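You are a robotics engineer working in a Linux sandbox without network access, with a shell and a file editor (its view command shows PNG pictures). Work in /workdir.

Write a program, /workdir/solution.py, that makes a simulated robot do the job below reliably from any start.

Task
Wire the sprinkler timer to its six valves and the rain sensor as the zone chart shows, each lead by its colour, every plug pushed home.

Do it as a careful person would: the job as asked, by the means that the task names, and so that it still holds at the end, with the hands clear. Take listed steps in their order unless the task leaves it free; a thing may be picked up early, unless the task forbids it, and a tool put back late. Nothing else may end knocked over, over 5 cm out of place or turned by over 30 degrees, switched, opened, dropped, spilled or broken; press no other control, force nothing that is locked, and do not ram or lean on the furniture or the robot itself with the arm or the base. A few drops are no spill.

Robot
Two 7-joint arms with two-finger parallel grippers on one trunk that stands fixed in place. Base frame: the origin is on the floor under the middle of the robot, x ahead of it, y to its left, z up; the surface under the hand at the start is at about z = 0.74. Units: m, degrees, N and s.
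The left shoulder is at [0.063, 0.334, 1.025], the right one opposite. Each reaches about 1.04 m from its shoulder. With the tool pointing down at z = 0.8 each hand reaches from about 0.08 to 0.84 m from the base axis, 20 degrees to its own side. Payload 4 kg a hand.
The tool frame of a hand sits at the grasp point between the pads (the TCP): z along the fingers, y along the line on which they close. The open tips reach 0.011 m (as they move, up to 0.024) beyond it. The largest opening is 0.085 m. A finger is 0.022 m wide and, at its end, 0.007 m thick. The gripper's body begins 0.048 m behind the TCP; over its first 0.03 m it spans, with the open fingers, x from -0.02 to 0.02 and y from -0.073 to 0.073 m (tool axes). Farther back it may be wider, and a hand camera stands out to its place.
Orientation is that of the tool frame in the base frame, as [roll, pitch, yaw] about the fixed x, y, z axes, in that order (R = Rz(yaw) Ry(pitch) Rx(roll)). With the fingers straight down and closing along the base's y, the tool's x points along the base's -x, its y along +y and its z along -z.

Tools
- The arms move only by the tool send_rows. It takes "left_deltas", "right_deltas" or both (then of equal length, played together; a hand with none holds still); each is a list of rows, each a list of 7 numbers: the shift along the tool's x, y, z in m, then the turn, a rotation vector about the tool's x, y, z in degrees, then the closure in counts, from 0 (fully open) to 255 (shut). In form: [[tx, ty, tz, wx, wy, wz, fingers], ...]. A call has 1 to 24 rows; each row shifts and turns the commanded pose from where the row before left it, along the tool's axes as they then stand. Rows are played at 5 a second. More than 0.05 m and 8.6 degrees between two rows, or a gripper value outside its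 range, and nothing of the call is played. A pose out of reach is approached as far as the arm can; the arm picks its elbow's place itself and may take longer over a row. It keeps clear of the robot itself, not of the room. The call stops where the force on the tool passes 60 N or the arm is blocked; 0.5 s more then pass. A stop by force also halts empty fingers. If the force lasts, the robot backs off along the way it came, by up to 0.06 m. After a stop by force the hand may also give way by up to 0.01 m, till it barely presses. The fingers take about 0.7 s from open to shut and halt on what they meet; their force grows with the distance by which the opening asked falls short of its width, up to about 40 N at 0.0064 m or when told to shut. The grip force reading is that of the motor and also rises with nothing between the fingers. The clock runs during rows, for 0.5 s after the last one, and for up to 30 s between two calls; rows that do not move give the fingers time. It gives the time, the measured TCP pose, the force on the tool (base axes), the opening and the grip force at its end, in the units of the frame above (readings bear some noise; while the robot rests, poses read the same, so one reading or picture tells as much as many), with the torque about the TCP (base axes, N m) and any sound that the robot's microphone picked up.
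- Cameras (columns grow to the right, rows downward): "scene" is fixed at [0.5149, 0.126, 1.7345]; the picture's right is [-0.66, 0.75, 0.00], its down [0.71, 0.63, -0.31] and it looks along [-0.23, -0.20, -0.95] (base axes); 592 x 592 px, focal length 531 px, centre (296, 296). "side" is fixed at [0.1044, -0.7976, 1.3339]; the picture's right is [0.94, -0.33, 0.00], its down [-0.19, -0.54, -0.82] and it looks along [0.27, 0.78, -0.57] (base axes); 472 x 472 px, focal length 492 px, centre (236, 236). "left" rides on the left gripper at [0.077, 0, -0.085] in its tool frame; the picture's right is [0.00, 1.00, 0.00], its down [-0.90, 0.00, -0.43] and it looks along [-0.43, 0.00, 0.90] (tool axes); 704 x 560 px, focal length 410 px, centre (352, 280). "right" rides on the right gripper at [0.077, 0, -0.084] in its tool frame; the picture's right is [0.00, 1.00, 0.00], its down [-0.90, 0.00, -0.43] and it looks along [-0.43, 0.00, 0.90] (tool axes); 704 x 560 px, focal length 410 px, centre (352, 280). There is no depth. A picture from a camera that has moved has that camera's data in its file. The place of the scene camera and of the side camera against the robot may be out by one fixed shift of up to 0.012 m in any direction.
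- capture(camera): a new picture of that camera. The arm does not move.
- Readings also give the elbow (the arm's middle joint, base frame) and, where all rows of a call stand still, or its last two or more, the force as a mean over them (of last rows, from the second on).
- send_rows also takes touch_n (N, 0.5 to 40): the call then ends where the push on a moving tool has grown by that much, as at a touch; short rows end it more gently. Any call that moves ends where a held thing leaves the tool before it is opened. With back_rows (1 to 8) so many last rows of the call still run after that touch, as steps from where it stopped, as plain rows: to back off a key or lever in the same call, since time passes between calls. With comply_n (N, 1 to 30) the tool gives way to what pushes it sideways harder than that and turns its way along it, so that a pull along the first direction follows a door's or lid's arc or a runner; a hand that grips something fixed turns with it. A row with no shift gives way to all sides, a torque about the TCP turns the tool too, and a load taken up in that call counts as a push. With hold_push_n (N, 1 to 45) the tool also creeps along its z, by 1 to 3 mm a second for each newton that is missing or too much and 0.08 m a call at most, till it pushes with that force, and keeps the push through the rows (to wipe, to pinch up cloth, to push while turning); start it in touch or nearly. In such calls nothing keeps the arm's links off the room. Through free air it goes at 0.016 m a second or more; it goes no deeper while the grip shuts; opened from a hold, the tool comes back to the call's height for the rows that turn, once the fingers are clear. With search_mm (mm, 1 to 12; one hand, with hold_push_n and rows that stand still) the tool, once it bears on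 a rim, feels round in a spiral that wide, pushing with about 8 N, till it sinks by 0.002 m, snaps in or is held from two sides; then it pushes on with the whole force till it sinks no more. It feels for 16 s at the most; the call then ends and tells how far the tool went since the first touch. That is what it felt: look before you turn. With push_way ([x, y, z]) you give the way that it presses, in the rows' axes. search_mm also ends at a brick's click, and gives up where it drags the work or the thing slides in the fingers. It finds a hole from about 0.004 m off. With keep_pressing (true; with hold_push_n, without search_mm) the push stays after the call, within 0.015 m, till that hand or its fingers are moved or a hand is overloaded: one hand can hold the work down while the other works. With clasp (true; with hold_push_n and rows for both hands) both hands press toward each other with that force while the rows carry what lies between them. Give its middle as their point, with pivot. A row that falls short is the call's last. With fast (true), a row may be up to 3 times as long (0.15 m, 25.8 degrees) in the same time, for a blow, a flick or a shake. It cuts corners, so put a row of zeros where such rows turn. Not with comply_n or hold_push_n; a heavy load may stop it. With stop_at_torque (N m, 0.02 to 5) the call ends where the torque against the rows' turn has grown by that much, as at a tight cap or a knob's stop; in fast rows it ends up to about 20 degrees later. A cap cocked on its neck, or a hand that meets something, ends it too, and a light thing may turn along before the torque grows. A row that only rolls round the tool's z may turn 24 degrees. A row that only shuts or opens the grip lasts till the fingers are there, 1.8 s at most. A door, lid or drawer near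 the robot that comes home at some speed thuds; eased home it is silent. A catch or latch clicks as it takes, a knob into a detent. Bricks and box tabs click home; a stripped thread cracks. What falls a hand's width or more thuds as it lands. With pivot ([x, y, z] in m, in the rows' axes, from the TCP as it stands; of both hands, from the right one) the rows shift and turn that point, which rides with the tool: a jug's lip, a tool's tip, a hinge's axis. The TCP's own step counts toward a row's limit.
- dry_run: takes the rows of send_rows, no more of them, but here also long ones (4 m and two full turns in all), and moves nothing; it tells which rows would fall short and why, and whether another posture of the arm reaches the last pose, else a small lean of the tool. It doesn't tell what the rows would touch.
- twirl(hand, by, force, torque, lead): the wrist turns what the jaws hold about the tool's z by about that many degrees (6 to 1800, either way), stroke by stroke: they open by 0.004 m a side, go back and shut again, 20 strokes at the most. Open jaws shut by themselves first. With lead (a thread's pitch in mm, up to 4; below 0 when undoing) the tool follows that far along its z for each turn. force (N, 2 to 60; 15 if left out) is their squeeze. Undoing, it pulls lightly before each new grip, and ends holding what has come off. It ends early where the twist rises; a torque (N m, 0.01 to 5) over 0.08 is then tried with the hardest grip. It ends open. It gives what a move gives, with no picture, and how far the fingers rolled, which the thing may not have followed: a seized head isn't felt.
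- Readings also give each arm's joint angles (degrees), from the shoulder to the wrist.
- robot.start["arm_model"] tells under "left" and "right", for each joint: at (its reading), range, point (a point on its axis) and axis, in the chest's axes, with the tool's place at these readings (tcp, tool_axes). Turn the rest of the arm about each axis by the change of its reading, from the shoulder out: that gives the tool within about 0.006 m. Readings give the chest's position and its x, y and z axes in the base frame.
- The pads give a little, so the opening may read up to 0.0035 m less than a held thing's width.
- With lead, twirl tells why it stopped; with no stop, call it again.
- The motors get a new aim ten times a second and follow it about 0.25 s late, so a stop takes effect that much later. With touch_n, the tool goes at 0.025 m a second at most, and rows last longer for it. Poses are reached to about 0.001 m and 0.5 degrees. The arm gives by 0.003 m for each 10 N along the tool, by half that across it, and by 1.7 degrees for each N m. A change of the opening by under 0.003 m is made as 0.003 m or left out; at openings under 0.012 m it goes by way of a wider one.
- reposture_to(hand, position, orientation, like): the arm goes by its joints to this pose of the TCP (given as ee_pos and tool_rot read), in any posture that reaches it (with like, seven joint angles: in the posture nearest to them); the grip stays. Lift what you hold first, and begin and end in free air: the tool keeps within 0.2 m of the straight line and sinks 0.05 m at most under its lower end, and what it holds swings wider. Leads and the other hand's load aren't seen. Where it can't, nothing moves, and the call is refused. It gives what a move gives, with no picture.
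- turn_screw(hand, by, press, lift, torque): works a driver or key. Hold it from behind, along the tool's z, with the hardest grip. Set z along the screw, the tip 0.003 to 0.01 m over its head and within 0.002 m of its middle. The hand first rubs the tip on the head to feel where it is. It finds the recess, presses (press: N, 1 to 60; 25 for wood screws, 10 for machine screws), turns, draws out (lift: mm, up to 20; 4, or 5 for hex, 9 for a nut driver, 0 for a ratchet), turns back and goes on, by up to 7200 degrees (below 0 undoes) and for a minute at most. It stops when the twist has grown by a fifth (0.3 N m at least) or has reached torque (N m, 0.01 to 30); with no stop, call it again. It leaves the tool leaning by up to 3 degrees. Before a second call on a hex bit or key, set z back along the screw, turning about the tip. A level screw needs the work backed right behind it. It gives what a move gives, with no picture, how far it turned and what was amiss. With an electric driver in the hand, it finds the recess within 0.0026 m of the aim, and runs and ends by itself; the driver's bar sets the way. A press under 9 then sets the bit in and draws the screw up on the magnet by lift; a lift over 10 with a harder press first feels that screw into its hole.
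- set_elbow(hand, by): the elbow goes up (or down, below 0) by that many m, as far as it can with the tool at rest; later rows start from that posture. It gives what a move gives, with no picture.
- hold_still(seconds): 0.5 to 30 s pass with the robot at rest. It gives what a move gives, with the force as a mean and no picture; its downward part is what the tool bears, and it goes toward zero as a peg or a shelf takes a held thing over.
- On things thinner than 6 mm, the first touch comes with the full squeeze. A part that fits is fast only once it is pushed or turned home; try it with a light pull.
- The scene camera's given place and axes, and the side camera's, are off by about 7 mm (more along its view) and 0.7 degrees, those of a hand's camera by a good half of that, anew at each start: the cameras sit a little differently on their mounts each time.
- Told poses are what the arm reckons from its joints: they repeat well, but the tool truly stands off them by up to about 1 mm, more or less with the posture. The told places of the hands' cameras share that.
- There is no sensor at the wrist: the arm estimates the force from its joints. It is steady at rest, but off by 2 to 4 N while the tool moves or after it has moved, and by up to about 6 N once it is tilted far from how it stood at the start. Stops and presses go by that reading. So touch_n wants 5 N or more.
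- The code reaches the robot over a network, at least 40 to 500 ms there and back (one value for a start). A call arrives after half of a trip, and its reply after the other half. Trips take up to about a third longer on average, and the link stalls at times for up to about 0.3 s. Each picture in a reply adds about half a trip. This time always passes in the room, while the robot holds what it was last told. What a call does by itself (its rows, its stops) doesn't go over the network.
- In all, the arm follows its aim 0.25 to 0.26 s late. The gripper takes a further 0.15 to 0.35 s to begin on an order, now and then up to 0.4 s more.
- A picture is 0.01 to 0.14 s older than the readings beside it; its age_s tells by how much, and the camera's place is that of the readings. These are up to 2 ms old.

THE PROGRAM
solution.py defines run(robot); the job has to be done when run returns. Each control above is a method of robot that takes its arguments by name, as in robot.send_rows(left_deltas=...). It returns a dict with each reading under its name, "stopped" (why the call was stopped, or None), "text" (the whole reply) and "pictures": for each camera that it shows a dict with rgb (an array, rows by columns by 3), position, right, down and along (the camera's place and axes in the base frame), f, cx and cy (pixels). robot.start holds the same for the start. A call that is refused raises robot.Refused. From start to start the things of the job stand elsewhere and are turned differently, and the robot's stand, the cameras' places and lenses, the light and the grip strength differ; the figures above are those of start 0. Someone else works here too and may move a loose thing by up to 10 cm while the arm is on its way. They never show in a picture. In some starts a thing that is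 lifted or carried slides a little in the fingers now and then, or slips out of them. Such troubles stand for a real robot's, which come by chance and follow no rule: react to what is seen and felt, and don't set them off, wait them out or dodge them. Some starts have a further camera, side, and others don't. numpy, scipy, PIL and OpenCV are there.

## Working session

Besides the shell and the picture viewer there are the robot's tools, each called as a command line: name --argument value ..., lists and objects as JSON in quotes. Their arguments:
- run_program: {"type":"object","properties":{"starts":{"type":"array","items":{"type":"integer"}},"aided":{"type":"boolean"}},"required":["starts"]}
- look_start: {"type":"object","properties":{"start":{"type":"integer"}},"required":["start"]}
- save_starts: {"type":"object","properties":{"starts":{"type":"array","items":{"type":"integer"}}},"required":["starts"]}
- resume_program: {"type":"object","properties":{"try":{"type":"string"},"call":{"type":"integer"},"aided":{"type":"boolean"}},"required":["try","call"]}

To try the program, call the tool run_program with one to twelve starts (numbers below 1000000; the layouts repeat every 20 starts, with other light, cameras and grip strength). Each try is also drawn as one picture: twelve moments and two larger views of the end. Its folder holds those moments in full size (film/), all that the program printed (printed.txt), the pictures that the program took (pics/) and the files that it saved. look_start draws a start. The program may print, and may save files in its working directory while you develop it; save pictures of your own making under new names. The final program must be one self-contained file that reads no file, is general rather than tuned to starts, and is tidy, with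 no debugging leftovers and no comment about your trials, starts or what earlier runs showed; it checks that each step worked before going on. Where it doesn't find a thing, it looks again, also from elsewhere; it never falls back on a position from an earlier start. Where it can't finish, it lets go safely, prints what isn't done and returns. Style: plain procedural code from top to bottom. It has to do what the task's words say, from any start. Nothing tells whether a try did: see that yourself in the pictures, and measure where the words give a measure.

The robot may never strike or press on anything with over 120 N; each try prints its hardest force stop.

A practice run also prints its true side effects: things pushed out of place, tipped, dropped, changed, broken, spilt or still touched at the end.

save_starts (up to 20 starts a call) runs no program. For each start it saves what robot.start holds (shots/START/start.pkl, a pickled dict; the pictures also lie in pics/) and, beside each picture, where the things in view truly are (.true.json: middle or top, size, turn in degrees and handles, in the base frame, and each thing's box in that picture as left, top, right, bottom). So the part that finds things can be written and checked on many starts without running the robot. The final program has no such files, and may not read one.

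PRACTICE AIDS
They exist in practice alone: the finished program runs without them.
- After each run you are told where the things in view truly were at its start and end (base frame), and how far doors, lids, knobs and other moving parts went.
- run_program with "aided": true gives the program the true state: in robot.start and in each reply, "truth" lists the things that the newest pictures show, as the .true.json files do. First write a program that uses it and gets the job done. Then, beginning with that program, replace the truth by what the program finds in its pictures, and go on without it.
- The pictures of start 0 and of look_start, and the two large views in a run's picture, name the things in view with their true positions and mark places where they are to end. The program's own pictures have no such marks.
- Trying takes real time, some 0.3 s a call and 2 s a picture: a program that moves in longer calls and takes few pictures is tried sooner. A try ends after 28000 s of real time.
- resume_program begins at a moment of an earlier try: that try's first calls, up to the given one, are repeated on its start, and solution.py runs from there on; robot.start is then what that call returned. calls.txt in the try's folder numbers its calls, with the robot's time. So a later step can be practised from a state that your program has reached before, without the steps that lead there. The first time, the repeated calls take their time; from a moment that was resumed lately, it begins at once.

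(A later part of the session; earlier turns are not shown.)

run_program --starts '[0,1,2,4,6,7,8,10,11,12,14,16]' --aided false

```text
start 0: the program ran to its end; ended at 1430 s after 520 calls; force stops 0; side effects: none; picture: runs/025_start0/film.png
truly, at the start (base frame, m): orange lead middle [0.365, -0.431, 0.752]; orange plug middle [0.342, -0.331, 0.755], turned -159.0 degrees; orange plug middle [0.378, -0.33, 0.755], turned -51.0 degrees; yellow lead middle [0.319, 0.238, 0.752]; yellow plug middle [0.301, 0.138, 0.755], turned -106.0 degrees; yellow plug middle [0.337, 0.138, 0.755], turned -66.0 degrees; red lead middle [0.387, 0.239, 0.752]; red plug middle [0.369, 0.138, 0.755], turned -49.0 degrees; red plug middle [0.405, 0.138, 0.755], turned -82.0 degrees; white lead middle [0.454, 0.239, 0.752]; white plug middle [0.437, 0.138, 0.755], turned -72.0 degrees; white plug middle [0.473, 0.139, 0.755], turned -30.0 degrees; green lead middle [0.433, -0.427, 0.752]; green plug middle [0.41, -0.328, 0.755], turned -74.0 degrees; green plug middle [0.446, -0.326, 0.755], turned 5.0 degrees; blue lead middle [0.523, 0.239, 0.752]
truly, at the end (base frame, m): orange lead middle [0.366, -0.43, 0.752]; orange plug middle [0.342, -0.331, 0.755], turned 105.0 degrees; orange plug middle [0.371, -0.328, 0.755], turned -177.0 degrees; yellow lead middle [0.318, 0.238, 0.752]; yellow plug middle [0.301, 0.138, 0.755], turned 94.0 degrees; yellow plug middle [0.337, 0.139, 0.755], turned -68.0 degrees; red lead middle [0.387, 0.239, 0.752]; red plug middle [0.369, 0.138, 0.755], turned 101.0 degrees; red plug middle [0.404, 0.138, 0.755], turned -140.0 degrees; white lead middle [0.399, 0.173, 0.767]; white plug middle [0.495, 0.151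, 0.757], turned 74.0 degrees; white plug middle [0.49, 0.127, 0.755], turned 61.0 degrees; green lead middle [0.487, -0.323, 0.753]; green plug middle [0.485, -0.295, 0.759], turned 99.0 degrees; green plug middle [0.394, -0.306, 0.755], turned -167.0 degrees; blue lead middle [0.479, -0.271, 0.798]

start 1: the program ran to its end; ended at 1376 s after 557 calls; force stops 0; side effects: none; picture: runs/025_start1/film.png
truly, at the start (base frame, m): orange lead middle [0.292, -0.439, 0.752]; orange plug middle [0.271, -0.339, 0.755], turned -160.0 degrees; orange plug middle [0.307, -0.338, 0.755], turned -53.0 degrees; yellow lead middle [0.285, 0.253, 0.752]; yellow plug middle [0.259, 0.154, 0.755], turned -111.0 degrees; yellow plug middle [0.295, 0.151, 0.755], turned -71.0 degrees; red lead middle [0.353, 0.248, 0.752]; red plug middle [0.327, 0.149, 0.755], turned -54.0 degrees; red plug middle [0.363, 0.146, 0.755], turned -87.0 degrees; white lead middle [0.421, 0.242, 0.752]; white plug middle [0.395, 0.143, 0.755], turned -77.0 degrees; white plug middle [0.43, 0.14, 0.755], turned -35.0 degrees; green lead middle [0.36, -0.437, 0.752]; green plug middle [0.339, -0.337, 0.755], turned -75.0 degrees; green plug middle [0.375, -0.337, 0.755], turned 4.0 degrees; blue lead middle [0.489, 0.236, 0.752]
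truly, at the end (base frame, m): orange lead middle [0.292, -0.439, 0.752]; orange plug middle [0.271, -0.339, 0.755], turned -175.0 degrees; orange plug middle [0.307, -0.338, 0.755], turned -76.0 degrees; yellow lead middle [0.285, 0.253, 0.752]; yellow plug middle [0.259, 0.154, 0.755], turned 13.0 degrees; yellow plug middle [0.295, 0.151, 0.755], turned 15.0 degrees; red lead middle [0.353, 0.248, 0.752]; red plug middle [0.327, 0.149, 0.755], turned 18.0 degrees; red plug middle [0.362, 0.146, 0.755], turned -143.0 degrees; white lead middle [0.437, -0.07, 0.811]; white plug middle [0.504, -0.127, 0.755], turned 25.0 degrees; white plug middle [0.439, 0.067, 0.757], turned 34.0 degrees; green lead middle [0.397, -0.311, 0.754]; green plug middle [0.491, -0.275, 0.746], turned -77.0 degrees; green plug middle [0.47, -0.381, 0.752], turned 25.0 degrees; blue lead middle [0.325, -0.188, 0.812]

start 2: the program ran to its end; ended at 1755 s after 698 calls; force stops 0; side effects: none; picture: runs/025_start2/film.png
truly, at the start (base frame, m): orange lead middle [0.304, -0.488, 0.752]; orange plug middle [0.282, -0.389, 0.755], turned -159.0 degrees; orange plug middle [0.318, -0.387, 0.755], turned -52.0 degrees; yellow lead middle [0.263, 0.189, 0.752]; yellow plug middle [0.252, 0.088, 0.755], turned -102.0 degrees; yellow plug middle [0.288, 0.09, 0.755], turned -62.0 degrees; red lead middle [0.331, 0.194, 0.752]; red plug middle [0.32, 0.092, 0.755], turned -46.0 degrees; red plug middle [0.356, 0.095, 0.755], turned -79.0 degrees; white lead middle [0.399, 0.199, 0.752]; white plug middle [0.388, 0.097, 0.755], turned -68.0 degrees; white plug middle [0.423, 0.099, 0.755], turned -26.0 degrees; green lead middle [0.372, -0.485, 0.752];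 green plug middle [0.35, -0.386, 0.755], turned -74.0 degrees; green plug middle [0.386, -0.384, 0.755], turned 4.0 degrees; blue lead middle [0.467, 0.203, 0.752]
truly, at the end (base frame, m): orange lead middle [0.304, -0.488, 0.752]; orange plug middle [0.282, -0.389, 0.755], turned 71.0 degrees; orange plug middle [0.318, -0.387, 0.755], turned -66.0 degrees; yellow lead middle [0.268, 0.188, 0.752]; yellow plug middle [0.254, 0.087, 0.755], turned -167.0 degrees; yellow plug middle [0.289, 0.089, 0.755], turned -169.0 degrees; red lead middle [0.336, 0.191, 0.752]; red plug middle [0.321, 0.09, 0.755], turned -160.0 degrees; red plug middle [0.357, 0.092, 0.755], turned 139.0 degrees; white lead middle [0.34, 0.071, 0.762]; white plug middle [0.385, 0.094, 0.755], turned -172.0 degrees; white plug middle [0.406, 0.082, 0.755], turned 132.0 degrees; green lead middle [0.511, 0.007, 0.777]; green plug middle [0.448, -0.035, 0.802], turned 104.0 degrees; green plug middle [0.583, -0.039, 0.749], turned 74.0 degrees; blue lead middle [0.43, 0.077, 0.753]

start 4: the program ran to its end; ended at 1510 s after 699 calls; force stops 0; side effects: none; picture: runs/025_start4/film.png
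truly, at the start (base frame, m): orange lead middle [0.309, -0.339, 0.752]; orange plug middle [0.279, -0.241, 0.755], turned -155.0 degrees; orange plug middle [0.315, -0.237, 0.755], turned -48.0 degrees; yellow lead middle [0.28, 0.35, 0.752]; yellow plug middle [0.256, 0.251, 0.755], turned -109.0 degrees; yellow plug middle [0.292, 0.249, 0.755], turned -69.0 degrees; red lead middle [0.348, 0.347, 0.752]; red plug middle [0.324, 0.247, 0.755], turned -53.0 degrees; red plug middle [0.36, 0.245, 0.755], turned -86.0 degrees; white lead middle [0.416, 0.343, 0.752]; white plug middle [0.392, 0.243, 0.755], turned -75.0 degrees; white plug middle [0.428, 0.241, 0.755], turned -34.0 degrees; green lead middle [0.376, -0.331, 0.752]; green plug middle [0.347, -0.233, 0.755], turned -70.0 degrees; green plug middle [0.383, -0.229, 0.755], turned 9.0 degrees; blue lead middle [0.484, 0.338, 0.752]
truly, at the end (base frame, m): orange lead middle [0.308, -0.34, 0.752]; orange plug middle [0.28, -0.242, 0.755], turned 69.0 degrees; orange plug middle [0.314, -0.238, 0.755], turned -88.0 degrees; yellow lead middle [0.28, 0.35, 0.752]; yellow plug middle [0.256, 0.251, 0.755], turned -155.0 degrees; yellow plug middle [0.292, 0.249, 0.755], turned -151.0 degrees; red lead middle [0.348, 0.346, 0.752]; red plug middle [0.324, 0.247, 0.755], turned 41.0 degrees; red plug middle [0.36, 0.245, 0.755], turned -126.0 degrees; white lead middle [0.33, -0.133, 0.81]; white plug middle [0.437, -0.103, 0.802], turned 75.0 degrees; white plug middle [0.237, -0.057, 0.748], turned 177.0 degrees; green lead middle [0.358, 0.111, 0.83]; green plug middle [0.44, 0.113, 0.802], turned -76.0 degrees; green plug middle [0.332, 0.096, 0.83], turned -91.0 degrees; blue lead middle [0.351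, -0.057, 0.834]

start 6: the program did not end by itself; ended at 23343 s after 8471 calls; force stops 0; side effects: sz blue lead a is still touched; picture: runs/025_start6/film.png
truly, at the start (base frame, m): orange lead middle [0.316, -0.391, 0.752]; orange plug middle [0.295, -0.291, 0.755], turned -160.0 degrees; orange plug middle [0.331, -0.29, 0.755], turned -53.0 degrees; yellow lead middle [0.268, 0.297, 0.752]; yellow plug middle [0.25, 0.197, 0.755], turned -106.0 degrees; yellow plug middle [0.286, 0.197, 0.755], turned -66.0 degrees; red lead middle [0.336, 0.298, 0.752]; red plug middle [0.318, 0.197, 0.755], turned -49.0 degrees; red plug middle [0.354, 0.197, 0.755], turned -82.0 degrees; white lead middle [0.404, 0.298, 0.752]; white plug middle [0.386, 0.197, 0.755], turned -72.0 degrees; white plug middle [0.422, 0.197, 0.755], turned -30.0 degrees; green lead middle [0.384, -0.388, 0.752]; green plug middle [0.363, -0.289, 0.755], turned -75.0 degrees; green plug middle [0.399, -0.288, 0.755], turned 4.0 degrees; blue lead middle [0.472, 0.298, 0.752]
truly, at the end (base frame, m): orange lead middle [0.316, -0.391, 0.752]; orange plug middle [0.295, -0.291, 0.755], turned -17.0 degrees; orange plug middle [0.329, -0.29, 0.755], turned -76.0 degrees; yellow lead middle [0.268, 0.297, 0.752]; yellow plug middle [0.25, 0.197, 0.755], turned 61.0 degrees; yellow plug middle [0.286, 0.197, 0.755], turned 52.0 degrees; red lead middle [0.336, 0.298, 0.752]; red plug middle [0.317, 0.197, 0.755], turned 83.0 degrees; red plug middle [0.353, 0.197, 0.755], turned 97.0 degrees; white lead middle [0.402, 0.298, 0.752]; white plug middle [0.385, 0.198, 0.755], turned 95.0 degrees; white plug middle [0.407, 0.197, 0.755], turned -101.0 degrees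; green lead middle [0.378, -0.188, 0.807]; green plug middle [0.443, -0.274, 0.768], turned 42.0 degrees; green plug middle [0.403, -0.229, 0.748], turned 43.0 degrees; blue lead middle [0.412, 0.289, 0.756]
 -3, 54, -134] 
  #8409 23288.7 send l [0.4418, 0.1939, 0.7752] [-180, 0, 117] F [-2.4, -0.6, 0.0] w 0.0128 q [22, 37, 4, 114, -5, 29, -132] 
  #8410 23290.3 send l [0.4418, 0.1937, 0.7753] [180, 0, 117] F [-2.4, -0.9, 0.5] w 0.0268 q [23, 37, 4, 114, -4, 29, -133] 
  #8411 23292.2 send l [0.4411, 0.1939, 0.8357] [180, 0, 117] F [-1.0, -1.4, 0.8] w 0.0268 q [22, 30, 3, 112, -2, 39, -135] 
  #8412 23295.0 send l [0.4416, 0.194, 0.9998] [180, 0, 117] F [-2.2, -0.8, 1.2] w 0.0268 q [24, 16, 5, 97, -1, 67, -136] 
  #8413 23297.9 repo l [0.3916, 0.2633, 0.9997] [180, 0, 90] F [-2.6, -2.7, 0.2] w 0.0268 q [14, 7, 4, 108, 0, 65, -101] 
  #8414 23299.1 send l [0.3917, 0.2633, 0.9996] [180, 0, 90] F [-2.6, -2.7, 0.3] w 0.0268 q [15, 7, 4, 108, 0, 65, -101] 
  #8415 capture left
PLUGS [(np.float64(0.9685237873641827), array([0.5216, 0.2778, 0.7555]), array([ 0.9986, -0.0523,  0.    ])), (np.float64(0.9316932033402009), array([0.4346, 0.2078, 0.7555]), array([ 0.454, -0.891,  0.   ]))]
MEET 10 [0.5791 0.2842 0.895 ] [-0.0016 -0.004   0.1395] 0
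  #8416 23302.6 send l [0.5028, 0.2269, 0.9228] [-180, 0, 117] F [-3.6, -1.7, -1.6] w 0.0268 q [16, 27, 5, 95, -3, 58, -127] 
  #8417 23309.3 repo r [0.5621, 0.0409, 1.0471] [180, -55, 10] F [0.9, -1.8, 2.5] w 0.0516 q [51, 23, -2, 104, 80, 35, -106] 
  #8418 capture left
  #8419 23315.5 send l [0.4408, 0.1954, 0.8442] [-180, 0, 117] F [-1.9, -2.0, 0.2] w 0.0268 q [23, 29, 5, 111, -4, 40, -133] 
  #8420 23316.7 send l [0.4411, 0.1954, 0.8446] [-180, 0, 117] F [-1.0, -1.8, 0.5] w 0.0268 q [23, 29, 5, 111, -4, 40, -133] 
  #8421 capture left
NEAR (np.float64(0.9511986125054671), array([0.4356, 0.2068, 0.7555]), array([ 0.454, -0.891,  0.   ])) STEREO 0.9913 [-1.  1.  1.]
  #8422 23320.9 send l [0.4421, 0.1941, 0.7916] [180, 0, 117] F [-0.5, -0.9, 1.1] w 0.0268 q [23, 35, 5, 114, -5, 31, -132] 
  #8423 23322.9 send l [0.4422, 0.1945, 0.7737] [180, 0, 117] F [-1.7, -1.1, 0.0] w 0.0268 q [21, 37, 3, 114, -4, 28, -133] 
  #8424 23324.5 send l [0.4425, 0.1944, 0.7738] [-180, 0, 117] F [-1.5, -1.5, 0.1] w 0.0132 q [21, 37, 3, 114, -4, 29, -133] 
  #8425 23327.2 send l [0.433, 0.2127, 0.8991] [-180, 0, 117] F [-1.1, -1.7, 0.5] w 0.0132 q [21, 22, 6, 110, -3, 49, -132] 
  #8426 capture left

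-- pick
  #8427 23334.7 repo r [0.4201, -0.36, 1.0803] [180, 0, 0] F [2.2, -1.2, 2.2] w 0.0516 q [-6, 7, -1, 92, 0, 80, 5] 
  #8428 23336.2 send l [0.442, 0.1943, 0.9209] [-180, 0, 117] F [-0.3, -1.5, -0.4] w 0.0132 q [24, 21, 6, 105, -2, 54, -134]

start 7: the program ran to its end; ended at 1234 s after 567 calls; force stops 0; side effects: none; picture: runs/025_start7/film.png
truly, at the start (base frame, m): orange lead middle [0.352, -0.378, 0.752]; orange plug middle [0.334, -0.277, 0.755], turned -162.0 degrees; orange plug middle [0.37, -0.277, 0.755], turned -54.0 degrees; yellow lead middle [0.318, 0.297, 0.752]; yellow plug middle [0.3, 0.197, 0.755], turned -106.0 degrees; yellow plug middle [0.336, 0.197, 0.755], turned -66.0 degrees; red lead middle [0.386, 0.298, 0.752]; red plug middle [0.368, 0.197, 0.755], turned -49.0 degrees; red plug middle [0.404, 0.197, 0.755], turned -82.0 degrees; white lead middle [0.454, 0.298, 0.752]; white plug middle [0.436, 0.197, 0.755], turned -72.0 degrees; white plug middle [0.472, 0.197, 0.755], turned -30.0 degrees; green lead middle [0.42, -0.377, 0.752]; green plug middle [0.402, -0.277, 0.755], turned -77.0 degrees; green plug middle [0.438, -0.277, 0.755], turned 2.0 degrees; blue lead middle [0.522, 0.298, 0.752]
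truly, at the end (base frame, m): orange lead middle [0.352, -0.378, 0.752]; orange plug middle [0.334, -0.277, 0.755], turned 60.0 degrees; orange plug middle [0.368, -0.277, 0.755], turned -57.0 degrees; yellow lead middle [0.318, 0.297, 0.752]; yellow plug middle [0.3, 0.197, 0.755], turned 16.0 degrees; yellow plug middle [0.336, 0.197, 0.755], turned 19.0 degrees; red lead middle [0.386, 0.298, 0.752]; red plug middle [0.368, 0.197, 0.755], turned 6.0 degrees; red plug middle [0.405, 0.197, 0.755], turned -81.0 degrees; white lead middle [0.439, 0.297, 0.752]; white plug middle [0.425, 0.197, 0.755], turned 90.0 degrees; white plug middle [0.44, 0.196, 0.755], turned -170.0 degrees; green lead middle [0.493, 0.149, 0.789]; green plug middle [0.474, 0.08, 0.802], turned 104.0 degrees; green plug middle [0.461, 0.171, 0.758], turned -162.0 degrees; blue lead middle [0.398, 0.115, 0.772]

start 8: the program ran to its end; ended at 1324 s after 603 calls; force stops 0; side effects: none; picture: runs/025_start8/film.png
truly, at the start (base frame, m): orange lead middle [0.352, -0.328, 0.752]; orange plug middle [0.334, -0.227, 0.755], turned -162.0 degrees; orange plug middle [0.37, -0.227, 0.755], turned -54.0 degrees; yellow lead middle [0.321, 0.352, 0.752]; yellow plug middle [0.298, 0.253, 0.755], turned -109.0 degrees; yellow plug middle [0.334, 0.251, 0.755], turned -69.0 degrees; red lead middle [0.389, 0.349, 0.752]; red plug middle [0.366, 0.249, 0.755], turned -52.0 degrees; red plug middle [0.402, 0.247, 0.755], turned -85.0 degrees; white lead middle [0.456, 0.345, 0.752]; white plug middle [0.434, 0.246, 0.755], turned -75.0 degrees; white plug middle [0.47, 0.244, 0.755], turned -33.0 degrees; green lead middle [0.42, -0.327, 0.752]; green plug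 middle [0.402, -0.227, 0.755], turned -77.0 degrees; green plug middle [0.438, -0.227, 0.755], turned 2.0 degrees; blue lead middle [0.525, 0.342, 0.752]
truly, at the end (base frame, m): orange lead middle [0.352, -0.328, 0.752]; orange plug middle [0.334, -0.227, 0.755], turned 75.0 degrees; orange plug middle [0.369, -0.227, 0.755], turned -37.0 degrees; yellow lead middle [0.321, 0.352, 0.752]; yellow plug middle [0.298, 0.253, 0.755], turned -20.0 degrees; yellow plug middle [0.334, 0.251, 0.755], turned -19.0 degrees; red lead middle [0.391, 0.353, 0.752]; red plug middle [0.377, 0.253, 0.756], turned 92.0 degrees; red plug middle [0.394, 0.252, 0.755], turned -104.0 degrees; white lead middle [0.453, 0.348, 0.752]; white plug middle [0.413, 0.251, 0.755], turned -103.0 degrees; white plug middle [0.469, 0.246, 0.755], turned -13.0 degrees; green lead middle [0.508, 0.215, 0.8]; green plug middle [0.506, 0.109, 0.803], turned 104.0 degrees; green plug middle [0.45, 0.246, 0.755], turned 21.0 degrees; blue lead middle [0.412, 0.234, 0.756]

start 10: the program ran to its end; ended at 1375 s after 573 calls; force stops 0; side effects: none; picture: runs/025_start10/film.png
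truly, at the start (base frame, m): orange lead middle [0.322, -0.404, 0.752]; orange plug middle [0.317, -0.302, 0.755], turned -169.0 degrees; orange plug middle [0.353, -0.306, 0.755], turned -62.0 degrees; yellow lead middle [0.301, 0.25, 0.752]; yellow plug middle [0.281, 0.15, 0.755], turned -106.0 degrees; yellow plug middle [0.317, 0.149, 0.755], turned -71.0 degrees; red lead middle [0.369, 0.249, 0.752]; red plug middle [0.349, 0.149, 0.755], turned -50.0 degrees; red plug middle [0.385, 0.149, 0.755], turned -83.0 degrees; white lead middle [0.437, 0.249, 0.752]; white plug middle [0.417, 0.148, 0.755], turned -73.0 degrees; white plug middle [0.453, 0.148, 0.755], turned -31.0 degrees; green lead middle [0.389, -0.413, 0.752]; green plug middle [0.385, -0.311, 0.755], turned -85.0 degrees; green plug middle [0.421, -0.316, 0.755], turned -6.0 degrees; blue lead middle [0.505, 0.247, 0.752]
truly, at the end (base frame, m): orange lead middle [0.322, -0.405, 0.752]; orange plug middle [0.318, -0.302, 0.755], turned -18.0 degrees; orange plug middle [0.354, -0.307, 0.755], turned -92.0 degrees; yellow lead middle [0.301, 0.25, 0.752]; yellow plug middle [0.281, 0.15, 0.755], turned 10.0 degrees; yellow plug middle [0.317, 0.149, 0.755], turned 12.0 degrees; red lead middle [0.369, 0.249, 0.752]; red plug middle [0.349, 0.149, 0.755], turned 18.0 degrees; red plug middle [0.385, 0.149, 0.755], turned -115.0 degrees; white lead middle [0.394, 0.16, 0.758]; white plug middle [0.447, 0.094, 0.748], turned 2.0 degrees; white plug middle [0.488, 0.156, 0.755], turned -41.0 degrees; green lead middle [0.58, -0.267, 0.753]; green plug middle [0.544, -0.313, 0.755], turned -61.0 degrees; green plug middle [0.537, -0.284, 0.748], turned 118.0 degrees; blue lead middle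 [0.445, -0.124, 0.905]

start 11: the program ran to its end; ended at 1141 s after 450 calls; force stops 0; side effects: none; picture: runs/025_start11/film.png
truly, at the start (base frame, m): orange lead middle [0.406, -0.365, 0.752]; orange plug middle [0.391, -0.264, 0.755], turned -163.0 degrees; orange plug middle [0.427, -0.265, 0.755], turned -56.0 degrees; yellow lead middle [0.361, 0.3, 0.752]; yellow plug middle [0.342, 0.2, 0.755], turned -107.0 degrees; yellow plug middle [0.378, 0.2, 0.755], turned -67.0 degrees; red lead middle [0.43, 0.3, 0.752]; red plug middle [0.41, 0.199, 0.755], turned -50.0 degrees; red plug middle [0.446, 0.199, 0.755], turned -83.0 degrees; white lead middle [0.497, 0.299, 0.752]; white plug middle [0.478, 0.198, 0.755], turned -73.0 degrees; white plug middle [0.514, 0.198, 0.755], turned -31.0 degrees; green lead middle [0.474, -0.367, 0.752]; green plug middle [0.459, -0.266, 0.755], turned -79.0 degrees; green plug middle [0.495, -0.267, 0.755], turned 0.0 degrees; blue lead middle [0.566, 0.297, 0.752]
truly, at the end (base frame, m): orange lead middle [0.406, -0.365, 0.752]; orange plug middle [0.391, -0.264, 0.755], turned 100.0 degrees; orange plug middle [0.427, -0.265, 0.755], turned -106.0 degrees; yellow lead middle [0.361, 0.3, 0.752]; yellow plug middle [0.342, 0.2, 0.755], turned 29.0 degrees; yellow plug middle [0.378, 0.2, 0.755], turned 67.0 degrees; red lead middle [0.43, 0.3, 0.752]; red plug middle [0.41, 0.199, 0.755], turned 41.0 degrees; red plug middle [0.448, 0.199, 0.755], turned -44.0 degrees; white lead middle [0.421, 0.248, 0.758]; white plug middle [0.511, 0.231, 0.755], turned 150.0 degrees; white plug middle [0.507, 0.205, 0.757], turned -178.0 degrees; green lead middle [0.54, 0.146, 0.789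]; green plug middle [0.539, 0.07, 0.802], turned 104.0 degrees; green plug middle [0.562, 0.146, 0.762], turned 169.0 degrees; blue lead middle [0.534, 0.126, 0.769]

start 12: the program ran to its end; ended at 4846 s after 2285 calls; force stops 0; side effects: none; picture: runs/025_start12/film.png
truly, at the start (base frame, m): orange lead middle [0.363, -0.329, 0.752]; orange plug middle [0.344, -0.228, 0.755], turned -161.0 degrees; orange plug middle [0.38, -0.228, 0.755], turned -54.0 degrees; yellow lead middle [0.312, 0.357, 0.752]; yellow plug middle [0.293, 0.257, 0.755], turned -107.0 degrees; yellow plug middle [0.329, 0.257, 0.755], turned -67.0 degrees; red lead middle [0.38, 0.357, 0.752]; red plug middle [0.361, 0.256, 0.755], turned -50.0 degrees; red plug middle [0.397, 0.256, 0.755], turned -83.0 degrees; white lead middle [0.448, 0.356, 0.752]; white plug middle [0.429, 0.256, 0.755], turned -73.0 degrees; white plug middle [0.465, 0.255, 0.755], turned -31.0 degrees; green lead middle [0.431, -0.327, 0.752]; green plug middle [0.412, -0.227, 0.755], turned -76.0 degrees; green plug middle [0.448, -0.227, 0.755], turned 3.0 degrees; blue lead middle [0.516, 0.355, 0.752]
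truly, at the end (base frame, m): orange lead middle [0.361, -0.333, 0.752]; orange plug middle [0.344, -0.233, 0.755], turned 128.0 degrees; orange plug middle [0.377, -0.232, 0.755], turned 44.0 degrees; yellow lead middle [0.312, 0.357, 0.752]; yellow plug middle [0.293, 0.257, 0.755], turned -156.0 degrees; yellow plug middle [0.329, 0.257, 0.755], turned 106.0 degrees; red lead middle [0.38, 0.357, 0.752]; red plug middle [0.361, 0.256, 0.755], turned 82.0 degrees; red plug middle [0.396, 0.256, 0.755], turned -119.0 degrees; white lead middle [0.4, -0.144, 0.818]; white plug middle [0.459, -0.086, 0.802], turned 76.0 degrees; white plug middle [0.352, -0.121, 0.831], turned 95.0 degrees; green lead middle [0.51, -0.212, 0.752]; green plug middle [0.506, -0.176, 0.75], turned 7.0 degrees; green plug middle [0.424, -0.164, 0.749], turned 119.0 degrees; blue lead middle [0.504, -0.142, 0.78]

start 14: the program ran to its end; ended at 1106 s after 550 calls; force stops 0; side effects: none; picture: runs/025_start14/film.png
truly, at the start (base frame, m): orange lead middle [0.366, -0.391, 0.752]; orange plug middle [0.344, -0.291, 0.755], turned -159.0 degrees; orange plug middle [0.38, -0.29, 0.755], turned -52.0 degrees; yellow lead middle [0.318, 0.297, 0.752]; yellow plug middle [0.3, 0.197, 0.755], turned -106.0 degrees; yellow plug middle [0.336, 0.197, 0.755], turned -66.0 degrees; red lead middle [0.386, 0.298, 0.752]; red plug middle [0.368, 0.197, 0.755], turned -49.0 degrees; red plug middle [0.404, 0.197, 0.755], turned -82.0 degrees; white lead middle [0.454, 0.298, 0.752]; white plug middle [0.436, 0.197, 0.755], turned -72.0 degrees; white plug middle [0.472, 0.197, 0.755], turned -30.0 degrees; green lead middle [0.434, -0.388, 0.752]; green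 plug middle [0.412, -0.288, 0.755], turned -75.0 degrees; green plug middle [0.448, -0.287, 0.755], turned 4.0 degrees; blue lead middle [0.522, 0.298, 0.752]
truly, at the end (base frame, m): orange lead middle [0.366, -0.391, 0.752]; orange plug middle [0.344, -0.291, 0.755], turned 175.0 degrees; orange plug middle [0.377, -0.29, 0.755], turned 178.0 degrees; yellow lead middle [0.318, 0.297, 0.752]; yellow plug middle [0.3, 0.197, 0.755], turned 167.0 degrees; yellow plug middle [0.336, 0.197, 0.755], turned 169.0 degrees; red lead middle [0.386, 0.298, 0.752]; red plug middle [0.368, 0.197, 0.755], turned 162.0 degrees; red plug middle [0.404, 0.197, 0.755], turned -126.0 degrees; white lead middle [0.416, -0.145, 0.804]; white plug middle [0.519, -0.136, 0.802], turned 75.0 degrees; white plug middle [0.337, -0.044, 0.747], turned -179.0 degrees; green lead middle [0.429, 0.114, 0.875]; green plug middle [0.495, 0.079, 0.802], turned 103.0 degrees; green plug middle [0.389, 0.049, 0.83], turned 98.0 degrees; blue lead middle [0.532, -0.207, 0.786]

start 16: the program did not end by itself; ended at 22886 s after 8712 calls; force stops 0; side effects: none; picture: runs/025_start16/film.png
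truly, at the start (base frame, m): orange lead middle [0.363, -0.272, 0.752]; orange plug middle [0.334, -0.174, 0.755], turned -155.0 degrees; orange plug middle [0.369, -0.17, 0.755], turned -48.0 degrees; yellow lead middle [0.318, 0.397, 0.752]; yellow plug middle [0.3, 0.297, 0.755], turned -106.0 degrees; yellow plug middle [0.336, 0.297, 0.755], turned -66.0 degrees; red lead middle [0.386, 0.398, 0.752]; red plug middle [0.368, 0.297, 0.755], turned -49.0 degrees; red plug middle [0.404, 0.297, 0.755], turned -82.0 degrees; white lead middle [0.454, 0.398, 0.752]; white plug middle [0.436, 0.297, 0.755], turned -72.0 degrees; white plug middle [0.472, 0.297, 0.755], turned -30.0 degrees; green lead middle [0.43, -0.264, 0.752]; green plug middle [0.401, -0.166, 0.755], turned -70.0 degrees; green plug middle [0.437, -0.162, 0.755], turned 8.0 degrees; blue lead middle [0.522, 0.398, 0.752]
truly, at the end (base frame, m): orange lead middle [0.363, -0.272, 0.752]; orange plug middle [0.334, -0.174, 0.755], turned 111.0 degrees; orange plug middle [0.368, -0.17, 0.755], turned -71.0 degrees; yellow lead middle [0.318, 0.397, 0.752]; yellow plug middle [0.3, 0.297, 0.755], turned -106.0 degrees; yellow plug middle [0.336, 0.297, 0.755], turned -66.0 degrees; red lead middle [0.386, 0.398, 0.752]; red plug middle [0.368, 0.297, 0.755], turned -49.0 degrees; red plug middle [0.404, 0.297, 0.755], turned -82.0 degrees; white lead middle [0.454, 0.398, 0.752]; white plug middle [0.436, 0.297, 0.755], turned -72.0 degrees; white plug middle [0.472, 0.297, 0.755], turned -30.0 degrees; green lead middle [0.433, -0.119, 0.747]; green plug middle [0.531, -0.126, 0.747], turned -149.0 degrees; green plug middle [0.511, -0.167, 0.755], turned -109.0 degrees; blue lead middle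 [0.522, 0.398, 0.752]
 capture right
PLUGS [(np.float64(0.9055600024495633), array([ 0.5086, -0.1667,  0.7556]), array([1., 0., 0.])), (np.float64(0.7949490752363061), array([ 0.5276, -0.1317,  0.7556]), array([ 0.5446, -0.8387,  0.    ]))]
MEET -5 [ 0.5948 -0.1585  0.895 ] [ 0.0074 -0.032   0.1394] 0
  #8691 22836.7 send r [0.5229, -0.2368, 0.9249] [180, 0, 180] F [-0.1, 1.1, -0.2] w 0.0269 q [32, 30, 32, 93, -18, 62, -175] 
  #8692 22843.4 repo l [0.5779, 0.0803, 1.047] [180, -55, 5] F [0.4, -1.6, -2.9] w 0.0269 q [44, 19, -1, 110, 80, 40, -112] 
  #8693 capture right
  #8694 22848.9 send r [0.5231, -0.166, 0.8433] [180, 0, 180] F [0.2, -0.5, 0.4] w 0.0269 q [47, 44, 46, 95, -37, 57, -168] 
  #8695 22849.8 send r [0.5224, -0.1672, 0.8443] [-180, 0, -180] F [1.3, -0.8, -0.3] w 0.0269 q [48, 44, 48, 96, -37, 58, -167] 
  #8696 capture right
NEAR (np.float64(0.9291076851559098), array([ 0.5086, -0.1657,  0.7556]), array([1., 0., 0.])) STEREO 0.9885 [ 0.  0. -3.]
  #8697 22853.3 send r [0.5226, -0.1654, 0.7915] [-180, 0, -180] F [1.0, -0.2, 0.5] w 0.0269 q [46, 49, 44, 98, -42, 52, -164] 
  #8698 22855.1 send r [0.5223, -0.1659, 0.7742] [180, 0, -180] F [2.2, 0.2, -0.8] w 0.0269 q [45, 50, 43, 98, -43, 50, -163] 
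  #8699 22856.5 send r [0.5223, -0.1659, 0.7743] [180, 0, -180] F [2.1, 0.1, -0.6] w 0.0129 q [45, 50, 43, 98, -43, 50, -163] 
  #8700 22859.0 send r [0.5027, -0.1657, 0.8998] [180, 0, -180] F [0.3, -0.1, -1.7] w 0.0129 q [54, 39, 56, 95, -35, 65, -168] 
  #8701 capture right

-- pick
  #8702 22866.1 repo l [0.4203, 0.3599, 1.0803] [-180, 0, 0] F [0.9, -2.0, -1.9] w 0.0269 q [-2, 7, 3, 93, 0, 80, 5] 
  #8703 22867.4 send r [0.5136, -0.1587, 0.9205] [180, 0, 180] F [-0.1, -0.5, 0.1] w 0.0129 q [55, 40, 58, 91, -36, 70, -169] 
  #8704 22874.0 send r [0.5135, -0.1597, 0.7744] [-180, 0, -180] F [2.1, 0.3, 0.0] w 0.0129 q [50, 52, 48, 100, -48, 52, -160] 
  #8705 22875.5 send r [0.5134, -0.1595, 0.7745] [-180, 0, -180] F [1.9, 0.3, 0.1] w 0.0269 q [50, 52, 48, 100, -48, 52, -160] 
  #8706 22877.6 send r [0.5129, -0.1587, 0.835] [-180, 0, -180] F [-0.2, 0.0, -2.4] w 0.0269 q [52, 46, 53, 97, -42, 58, -164] 
  #8707 22880.1 send r [0.5135, -0.1591, 1.0007] [-180, 0, -180] F [1.8, -0.1, -1.4] w 0.0269 q [58, 36, 65, 83, -33, 81, -172] 
  #8708 22884.4 repo r [0.4639, -0.2289, 0.9999] [-180, 0, -90] F [1.2, 0.1, -1.2] w 0.0269 q [14, 17, 0, 95, 0, 68, -104] 
  #8709 22885.3 send r [0.464, -0.2288, 0.9999] [-180, 0, -90] F [1.1, 0.2, -1.4] w 0.0269 q [14, 17, 0, 95, 0, 68, -104]
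```

```bash
cd /workdir; for d in runs/025_start*; do echo "== $d"; grep -E "^(==== LEAD|-- |FAILED|INJECT|RESULT|PLUGS \[\]|DANGLE)|REFUSED|out of reach" $d/printed.txt | head -330 | awk '/^==== LEAD/{printf "\n  [%s %s]", $3,$4; next} /^-- /{s=$2; gsub(/first_handover/,"h1",s); gsub(/second_handover/,"h2",s); gsub(/plug_/,"",s); if(n++<300) printf " %s", s; next} /^FAILED/{printf "!"; next} /^INJECT/{printf "*"; next} /^RESULT/{printf " => %s%s", $4,$5; next} /^PLUGS/{printf "0"; next} /^DANGLE/{printf "(%.2f)",$2; next} /REFUSED/{printf "R"; next} /out of reach/{printf "~"}' | cut -c1-260; echo; done
```

```text
== runs/025_start0

  [purple G4] pick h1*! h1*! pick~~~~~! pick~~~! pick~~~! pick~~~! => []
  [green F2b] pick~ h1 catch(1.00)*! pick h1 catch(0.17)! pickRRRRR! pick! pick! pick! => []
  [blue G3] pick h1 catch(1.00) port h2 valve*! valve*! pick00000 h1~~! h1~~! pick h1~~! pick h1~~! => ['port']
  [white F1] pick h1*! pick! pick! pick! pick! pick! => []

== runs/025_start1

  [purple F4] pick h1 catch(1.00) port*! h2 catch(0.17)! catch(0.41)! pickRRRRR! pick! pick! => []
  [green G4] pick h1*! h1*! pick~~~ h1 pickRRRRRRRRRR! pick h1 catch(0.97)! catch(1.00)! pickRRRRRRRRRR h1!~~ => []
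  [blue F6] pick~ h1 catch(1.00) port h2 valve*! pick0~~! pick~0~~! pick~0~~! pick~0~~! pick~0~~! => ['port']
  [white G1] pick~ h1 catch*! catch*! pick~~! pick~~~! pick~~~! pick~~~! => []~

== runs/025_start10

  [purple F2] pick h1 catch*(0.22)! pick! pick! pick! pick! pick! => []
  [green F4] pick! pick h1 catch(1.00) port*! h2 catch(0.24)! catch(0.26)! pickRRRRR h1 catch(0.26)! pickRRRRR! => []
  [blue F5] pick h1 catch(1.00) port h2*! pick0 h1 valve => ['port','valve']
  [white F2b] pick h1 catch(0.97)*! pick h1 catch(0.78)! pick! pick! pick! pick! => []

== runs/025_start11

  [purple F2] pick h1 catch*(0.18)! pick! pick! pick! pick! pick! => []
  [green G5] pick h1 catch(1.00) port h2*! h2*! pick00000! pick! pick! pick! => ['port']
  [blue G4] pick h1*! h1*! pick~~~~! pick~~! pick~~! pick~~~! => []
  [white F2b] pick~! pick h1 catch(0.96)*! pick! pick! pick! pick! => []

== runs/025_start12

  [purple F2b] pick h1 catch(1.00)*! pick h1 catch(0.24)! pick h1 catch~(0.41)! pick000000! pick0! pick0RRRRR~! => []
  [green G1] pick~ h1 catch*! catch*! pick h1 catch~(0.94)~~~! pick h1 catch(0.00)! pick! pick! => []
  [blue G5] pick h1 catch(1.00) port h2*! h2*! pick00000! pick! pick pick pick pick pick pick pick pick pick pick pick pick pick pick pick pick pick pick pick pick pick pick pick pick pick pick pick pick pick pick pick pick pick pick pick pick pick pick pick p
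  [white F3] pick h1 catch(0.98) port*! catch(0.99) port h2 valve => ['port','valve']

== runs/025_start14

  [purple F1] pick h1*! pick! pick! pick! pick! pick! => []
  [green F3] pick h1 catch(0.87) port*! catch(1.00) port h2 valve => ['port','valve']
  [blue G2] pick h1 catch(0.99) port*! port*! pick h1 catch(0.98) port pick00000! pick! pick! pick! => ['port']
  [white F5] pick h1 catch(0.93) port h2*! pick0! pick0! pick0! pick0! pick0! => ['port']

== runs/025_start16

  [purple F3] pick h1 catch(1.00) port*! catch(1.00) port h2 valve => ['port','valve']
  [green G2] pick h1 catch(1.00) port*! port*! pick~~! pick~~~! pick~ pick pick pick pick pick pick pick pick pick pick pick pick pick pick pick pick pick pick pick pick pick pick pick pick pick pick pick pick pick pick pick pick pick pick pick pick pick pick 

== runs/025_start2

  [purple G2] pick h1 catch(1.00) port*! port*! pickRRRRR~! pick~ h1 catch(0.61)! catch(0.69)! pickRRRRR! => []
  [green G3] pick h1 catch(0.96) port h2 valve*! valve*! pick00000! pick! pick! pick0! => ['port']
  [blue F4] pick h1 catch(1.00) port*! h2 catch(0.58)! catch(0.56)! pick h1 catch(0.68)! pick! pick h1 catch(0.67)! => []
  [white G4] pick h1*! h1*! pick~~~ h1 pick h1 pick! pick h1 catch(0.94)! catch(0.93)! pick h1 catch(0.70)! => []

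== runs/025_start4

  [purple G1] pick h1 catch*! catch*! pick h1 catch~(0.97)~~~! pick h1 catch~(0.97)~~~! pick h1 catch~(0.97)~~~! pick! => []
  [green F1] pick h1*! pick h1 catch(0.99) port h2 valve => ['port','valve']
  [blue F3] pick h1 catch(1.00) port*! catch(0.99) port h2 valve => ['port','valve']
  [white F6] pick h1 catch(0.87) port h2 valve*! pick0~~! pick~0~~! pick~0~~! pick~0~~! pick~0~~! => ['port']~

== runs/025_start6

  [purple F2b] pick h1 catch(1.00)*! pickRRRRR~! pick~RRRRR~! pick~RRRRR~! pick~RRRRR~! pick~ pick pick pick pick pick pick pick pick pick pick pick pick pick pick pick pick pick pick pick pick pick pick pickRRRRR~~~! => []
  [green G1] pick~ h1 catch*! catch*! pickRRRRR~! pick~! pick~! pick~! => []
  [blue F1] pick~ h1*! pick! pick! pick! pick pick pick pick pick pick pick pick pick pick pick pick pick pick pick pick pick pick pick pick pick pick pick pick pick pick pick pick pick pick pick pick pick pick pick pick pick pick pick pick pick pick pick pick

== runs/025_start7

  [purple F1] pick h1*! pick h1 catch(1.00) port h2 valve => ['port','valve']
  [green F5] pick h1 catch(1.00) port h2*! pick00000 h1! pick0! pick0! pick0! pick0! => ['port']
  [blue G2] pick! pick h1 catch(0.98) port*! port*! pick! pick! pick! => []
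  [white F2] pick! pick! pick! pick! pick! pick! => []

== runs/025_start8

  [purple F3] pick h1 catch(1.00) port*! catch~(1.00) port h2 valve => ['port','valve']
  [green F6] pick h1 catch(1.00) port h2 valve*! pick00000 h1~! h1~! pick~~ h1~~! pick~~! pick h1~~!~~ => ['port']
  [blue F2] pick~ h1 catch*(0.48)! pick h1 catch(0.74)! pick~! pick~! pick~! pick~! => []
  [white F4] pick! pick! pick! pick! pick! pick! => []
```

```bash
cd /workdir; show(){ sed -n "/==== LEAD $2/,/^RESULT/p" runs/025_start$1/printed.txt | sed -n '/^INJECT/,$p' | grep -v '^ *$' | sed 's/np.float64//g; s/array//g; s/ F \[/ F[/' | cut -c1-175 | sed -n "$3p"; echo; }; show 14 purple 8,26; show 10 purple 12,34; show 11 purple 12,34; show 0 purple 5,32
```

```text
  #61 153.7 send r [0.5691, -0.3785, 0.8864] [90, -35, 165] F[-1.0, -1.3, 0.4] w 0.0266 q [-39, 71, 0, 80, -69, 102, -152] 
  #62 155.3 send l [0.5147, -0.2823, 1.0304] [-180, -55, -15] F[1.3, 1.6, -0.2] w 0.0515 q [66, 45, -7, 68, 68, 52, -92] 
  #63 160.9 repo l [0.4201, 0.3601, 1.0805] [-180, 0, 0] F[1.8, -0.7, -0.9] w 0.0515 q [-4, 7, 1, 93, 0, 80, 5] 
  #64 162.9 send r [0.569, -0.3782, 1.0002] [90, -35, 165] F[-0.8, -1.2, 1.1] w 0.0266 q [-39, 58, 0, 84, -70, 104, -160] 
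  #65 167.3 repo r [0.4529, -0.3341, 0.9999] [-180, 0, -90] F[0.3, -0.2, -1.5] w 0.0266 q [-2, 14, -2, 99, 0, 67, -90] 
  #66 168.1 send r [0.4529, -0.3342, 0.9999] [-180, 0, -90] F[0.3, -0.3, -1.6] w 0.0266 q [-2, 14, -2, 99, 0, 67, -90] 
  #67 capture right
PLUGS [((0.9625960261291763), ([ 0.5571, -0.3189,  0.7554]), ([0.9986, 0.0523, 0.    ])), ((0.9097647447794964), ([ 0.5531, -0.2849,  0.7554]), ([1., 0., 0.]))]
MEET 25 [ 0.6044 -0.3392  0.895 ] [-0.0071  0.005   0.1396] 0
FAILED pick
-- pick
  #68 169.4 repo r [0.4529, -0.3342, 0.9998] [-180, 0, -90] F[0.3, -0.3, -1.5] w 0.0266 q [-2, 14, -2, 99, 0, 67, -90] 
  #69 170.1 send r [0.4529, -0.3342, 0.9998] [-180, 0, -90] F[0.3, -0.3, -1.5] w 0.0266 q [-2, 14, -2, 99, 0, 67, -90] 
  #70 capture right
PLUGS [((0.9621307812549209), ([ 0.5571, -0.3189,  0.7554]), ([0.9986, 0.0523, 0.    ])), ((0.905778512202589), ([ 0.5531, -0.2849,  0.7554]), ([1., 0., 0.]))]
MEET 25 [ 0.6044 -0.3392  0.895 ] [-0.0071  0.005   0.1396] 0
FAILED pick
-- pick
  #71 171.4 repo r [0.4529, -0.3342, 0.9998] [-180, 0, -90] F[0.4, -0.3, -1.6] w 0.0266 q [-2, 14, -2, 99, 0, 67, -90] 

  #73 187.5 send l [0.5296, -0.3394, 1.1873] [-179, -55, -20] F[3.7, -1.4, -0.2] w 0.0269 q [65, 51, -15, 27, 55, 69, -54] 
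  #74 189.6 send l [0.4838, -0.3222, 1.2229] [-180, -55, -20] F[3.2, -2.5, 0.1] w 0.0269 q [68, 44, -14, 33, 55, 72, -58] 
  #75 193.5 repo l [0.4199, 0.3599, 1.0797] [-180, 0, 0] F[0.7, -2.0, -0.9] w 0.0269 q [-4, 7, 1, 93, 0, 80, 5] 
  #76 194.7 send r [0.4513, -0.4291, 1.0003] [144, 90, -146] F[1.7, -3.5, 2.4] w 0.0848 q [-69, 56, -24, 99, -50, 91, -34] 
  #77 198.3 repo r [0.4404, -0.3739, 1.0002] [180, 0, -90] F[0.0, -1.1, 0.4] w 0.0848 q [-8, 13, -2, 100, 1, 67, -84] 
  #78 199.8 send r [0.4405, -0.3739, 1.0001] [180, 0, -90] F[-0.1, -1.1, 0.6] w 0.0269 q [-8, 13, -2, 100, 1, 67, -84] 
  #79 capture right
PLUGS [((0.7641057219871632), ([ 0.3361, -0.3149,  0.7555]), ([-1.,  0.,  0.])), ((0.755847647936385), ([ 0.5041, -0.3289,  0.7555]), ([ 0.9925, -0.1219,  0.    ]))]
MEET 25 [ 0.5594 -0.3492  0.895 ] [0.0009 0.005  0.1395] 0
  #80 203.8 send r [0.3219, -0.244, 0.9241] [180, 0, 0] F[1.2, -1.3, 1.1] w 0.0269 q [-1, 6, -21, 126, 3, 48, -22] 
  #81 210.2 repo l [0.5436, -0.1021, 1.0471] [-180, -55, -25] F[3.3, -1.9, 0.1] w 0.0269 q [52, 23, 0, 104, 86, 22, -102] 
  #82 capture right
  #83 215.5 send r [0.3221, -0.3146, 0.8434] [180, 0, 0] F[0.2, -0.1, 0.8] w 0.0269 q [-9, 16, -15, 136, 9, 28, -12] 
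  #84 216.2 send r [0.3222, -0.3147, 0.8443] [180, 0, 0] F[0.5, 0.1, 0.7] w 0.0269 q [-9, 16, -15, 136, 9, 29, -13] 
  #85 capture right
FAILED pick
-- pick
  #86 223.0 repo l [0.4203, 0.3606, 1.0806] [180, 0, 0] F[1.5, -1.3, 0.4] w 0.0269 q [-2, 7, 4, 93, -1, 80, 6] 
  #87 225.4 send r [0.3222, -0.3154, 1.0002] [180, 0, 0] F[-1.7, 0.0, 0.2] w 0.0269 q [-14, -3, -16, 118, -1, 64, -2] 
  #88 230.3 repo r [0.4403, -0.3743, 1.0] [180, 0, -90] F[-0.6, 0.8, 0.0] w 0.0269 q [-7, 13, 0, 100, 0, 67, -83] 
  #89 231.0 send r [0.4402, -0.3742, 1.0] [180, 0, -90] F[-0.6, 0.7, 0.1] w 0.0269 q [-7, 13, 0, 100, 0, 66, -83] 
  #90 capture right
PLUGS [((0.7715606031073018), ([ 0.3361, -0.3149,  0.7555]), ([-1.,  0.,  0.])), ((0.7402223453596001), ([ 0.5051, -0.3289,  0.7555]), ([ 0.9925, -0.1219,  0.    ]))]

  #73 203.7 send l [0.6071, -0.2814, 1.1877] [180, -55, -15] F[-2.3, -2.1, 0.4] w 0.0267 q [57, 50, -16, 29, 55, 67, -54] 
  #74 205.9 send l [0.559, -0.2688, 1.2223] [-180, -55, -15] F[-2.9, -0.6, 0.6] w 0.0267 q [60, 43, -15, 35, 55, 70, -57] 
  #75 209.9 repo l [0.4198, 0.3599, 1.0803] [-180, 0, 0] F[0.0, -0.7, -0.1] w 0.0267 q [-5, 7, 0, 93, 0, 80, 5] 
  #76 211.3 send r [0.5363, -0.3789, 1.0008] [165, 90, -121] F[2.5, 2.3, 1.1] w 0.0853 q [-55, 59, -23, 89, -57, 90, -39] 
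  #77 215.3 repo r [0.4795, -0.3356, 1.0003] [-180, 0, -90] F[1.3, 1.8, -1.0] w 0.0853 q [-2, 18, -1, 94, 0, 68, -89] 
  #78 217.1 send r [0.4794, -0.3355, 1.0002] [-180, 0, -90] F[1.4, 1.8, -1.0] w 0.0265 q [-2, 18, -1, 94, 0, 68, -89] 
  #79 capture right
PLUGS [((0.6912309303269831), ([ 0.5116, -0.2655,  0.7554]), ([1., 0., 0.])), ((0.6346447511523416), ([ 0.4996, -0.2655,  0.7554]), ([0.9986, 0.0523, 0.    ]))]
MEET 10 [ 0.5641 -0.2809  0.895 ] [ 0.0054 -0.005   0.1396] 0
  #80 221.5 send r [0.5255, -0.3354, 0.923] [-180, 0, 180] F[0.9, 1.9, -0.7] w 0.0265 q [12, 28, 20, 94, -10, 59, -170] 
  #81 228.1 repo l [0.5475, -0.0378, 1.0471] [180, -55, -10] F[-1.1, -0.9, 1.5] w 0.0267 q [53, 21, 0, 106, 81, 35, -108] 
  #82 capture right
  #83 233.7 send r [0.5253, -0.2651, 0.8436] [180, 0, 180] F[3.1, 2.7, 1.6] w 0.0265 q [30, 38, 34, 99, -26, 51, -165] 
  #84 234.7 send r [0.5255, -0.266, 0.844] [180, 0, -180] F[2.6, 2.7, 0.8] w 0.0265 q [29, 38, 34, 99, -26, 51, -164] 
  #85 capture right
FAILED pick
-- pick
  #86 242.1 repo l [0.4197, 0.3602, 1.0809] [180, 0, 0] F[-0.4, -0.2, 0.9] w 0.0267 q [-4, 7, 1, 93, 0, 80, 5] 
  #87 244.7 send r [0.5253, -0.2655, 1.0006] [180, 0, -180] F[1.1, 3.6, -0.5] w 0.0265 q [34, 27, 40, 86, -18, 74, -171] 
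  #88 249.8 repo r [0.4797, -0.3359, 1.0002] [180, 0, -90] F[2.0, 1.2, -0.1] w 0.0265 q [0, 18, 2, 94, -1, 68, -88] 
  #89 250.7 send r [0.4798, -0.3358, 1.0001] [180, 0, -90] F[2.0, 1.3, -0.1] w 0.0265 q [0, 18, 2, 94, -1, 68, -88] 
  #90 capture right
PLUGS [((0.6788566230505779), ([ 0.5076, -0.2655,  0.7554]), ([1., 0., 0.])), ((0.629599650227296), ([ 0.4956, -0.2655,  0.7554]), ([0.9986, 0.0523, 0.    ]))]

  #60 164.6 send l [0.5142, -0.3266, 1.0316] [-179, -55, -26] F[-0.3, 0.7, -2.2] w 0.0265 q [64, 46, -8, 65, 67, 44, -83] 
INJECT fail G4 hand_over
FAILED first_handover
-- pick
  #61 170.0 repo l [0.4196, 0.36, 1.0806] [180, 0, 0] F[1.5, 1.1, -2.1] w 0.0265 q [-6, 7, -1, 93, 0, 80, 5] 
  #62 173.1 send r [0.5228, -0.3499, 0.9036] [146, -35, 99] F[-0.6, -0.6, 0.1] w 0.0129 q [-5, 34, 37, 121, -81, 69, -175] ['right hand out of reach, approached as far as the 
  #63 174.3 send r [0.5202, -0.3489, 0.8975] [148, -34, 96] F[-0.2, -0.1, 0.9] w 0.0129 q [12, 43, 63, 122, -85, 84, -175] ['right hand out of reach, approached as far as the 
  #64 175.8 send r [0.5202, -0.3489, 0.8973] [148, -34, 96] F[-0.9, 0.1, 0.5] w 0.0269 q [12, 43, 62, 122, -85, 84, -175] ['heard: thud']
  #65 177.7 send r [0.4911, -0.3808, 0.9396] [148, -34, 96] F[-0.5, -0.4, 0.3] w 0.0269 q [12, 43, 76, 122, -79, 95, -175] 
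  #66 179.1 send r [0.49, -0.3803, 0.9708] [148, -33, 97] F[0.1, -1.0, 0.1] w 0.0269 q [17, 56, 97, 119, -81, 118, -175] ['right hand out of reach, approached as far as the ar
  #67 185.0 repo r [0.4168, -0.393, 1.0005] [180, 0, -90] F[-0.9, 0.2, 0.7] w 0.0269 q [-10, 10, 0, 104, 0, 66, -80] 
  #68 186.0 send r [0.4166, -0.3931, 1.0003] [180, 0, -90] F[-0.9, 0.2, 0.7] w 0.0269 q [-10, 10, 0, 104, 0, 66, -80] 
  #69 capture right
PLUGS [((0.8374664540778282), ([ 0.5528, -0.2995,  0.7557]), ([ 0.225 , -0.9744,  0.    ])), ((0.7841368290002464), ([ 0.5778, -0.2655,  0.7557]), ([ 0.9397, -0.342 ,  0.    ]
MEET 35 [ 0.6291 -0.3479  0.895 ] [ 0.0022 -0.048   0.1393] 0
  #70 192.7 send r [0.4822, -0.3336, 0.9296] [180, 0, 115] F[1.0, -1.4, 0.6] w 0.0269 q [41, 79, 122, 103, -70, 118, -175] ['right hand out of reach, approached as far as the 
  #71 198.1 repo l [0.615, -0.0979, 1.0474] [180, -55, -35] F[-0.1, 0.2, -0.6] w 0.0265 q [38, 26, -1, 98, 71, 4, -73] 
  #72 capture right
  #73 199.9 send r [0.4835, -0.3346, 0.9272] [180, 0, 115] F[1.6, -1.5, 0.4] w 0.0269 q [41, 79, 122, 103, -71, 117, -175] ['right hand out of reach, approached as far as the 
FAILED pick
-- pick
  #74 205.4 repo l [0.4198, 0.3601, 1.0802] [-180, 0, 0] F[1.9, 0.2, -1.1] w 0.0265 q [-1, 7, 4, 93, 0, 80, 6] 
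  #75 206.9 send r [0.4809, -0.3359, 0.9511] [180, 0, 115] F[0.7, -0.2, 0.0] w 0.0269 q [41, 77, 123, 101, -68, 118, -176] ['right hand out of reach, approached as far as the 
  #76 213.5 repo r [0.4174, -0.3935, 0.9999] [180, 0, -90] F[1.3, -0.8, 1.7] w 0.0269 q [-8, 11, 2, 104, 0, 66, -79] 
  #77 214.6 send r [0.4174, -0.3934, 1.0001] [180, 0, -90] F[1.3, -0.8, 1.7] w 0.0269 q [-8, 10, 2, 104, 0, 66, -79] 
  #78 capture right
PLUGS [((0.8432196855987844), ([ 0.5528, -0.2995,  0.7557]), ([ 0.225 , -0.9744,  0.    ])), ((0.7864612420457501), ([ 0.5778, -0.2655,  0.7557]), ([ 0.9397, -0.342 ,  0.    ]
MEET 35 [ 0.6291 -0.3479  0.895 ] [ 0.0022 -0.048   0.1393] 0
```

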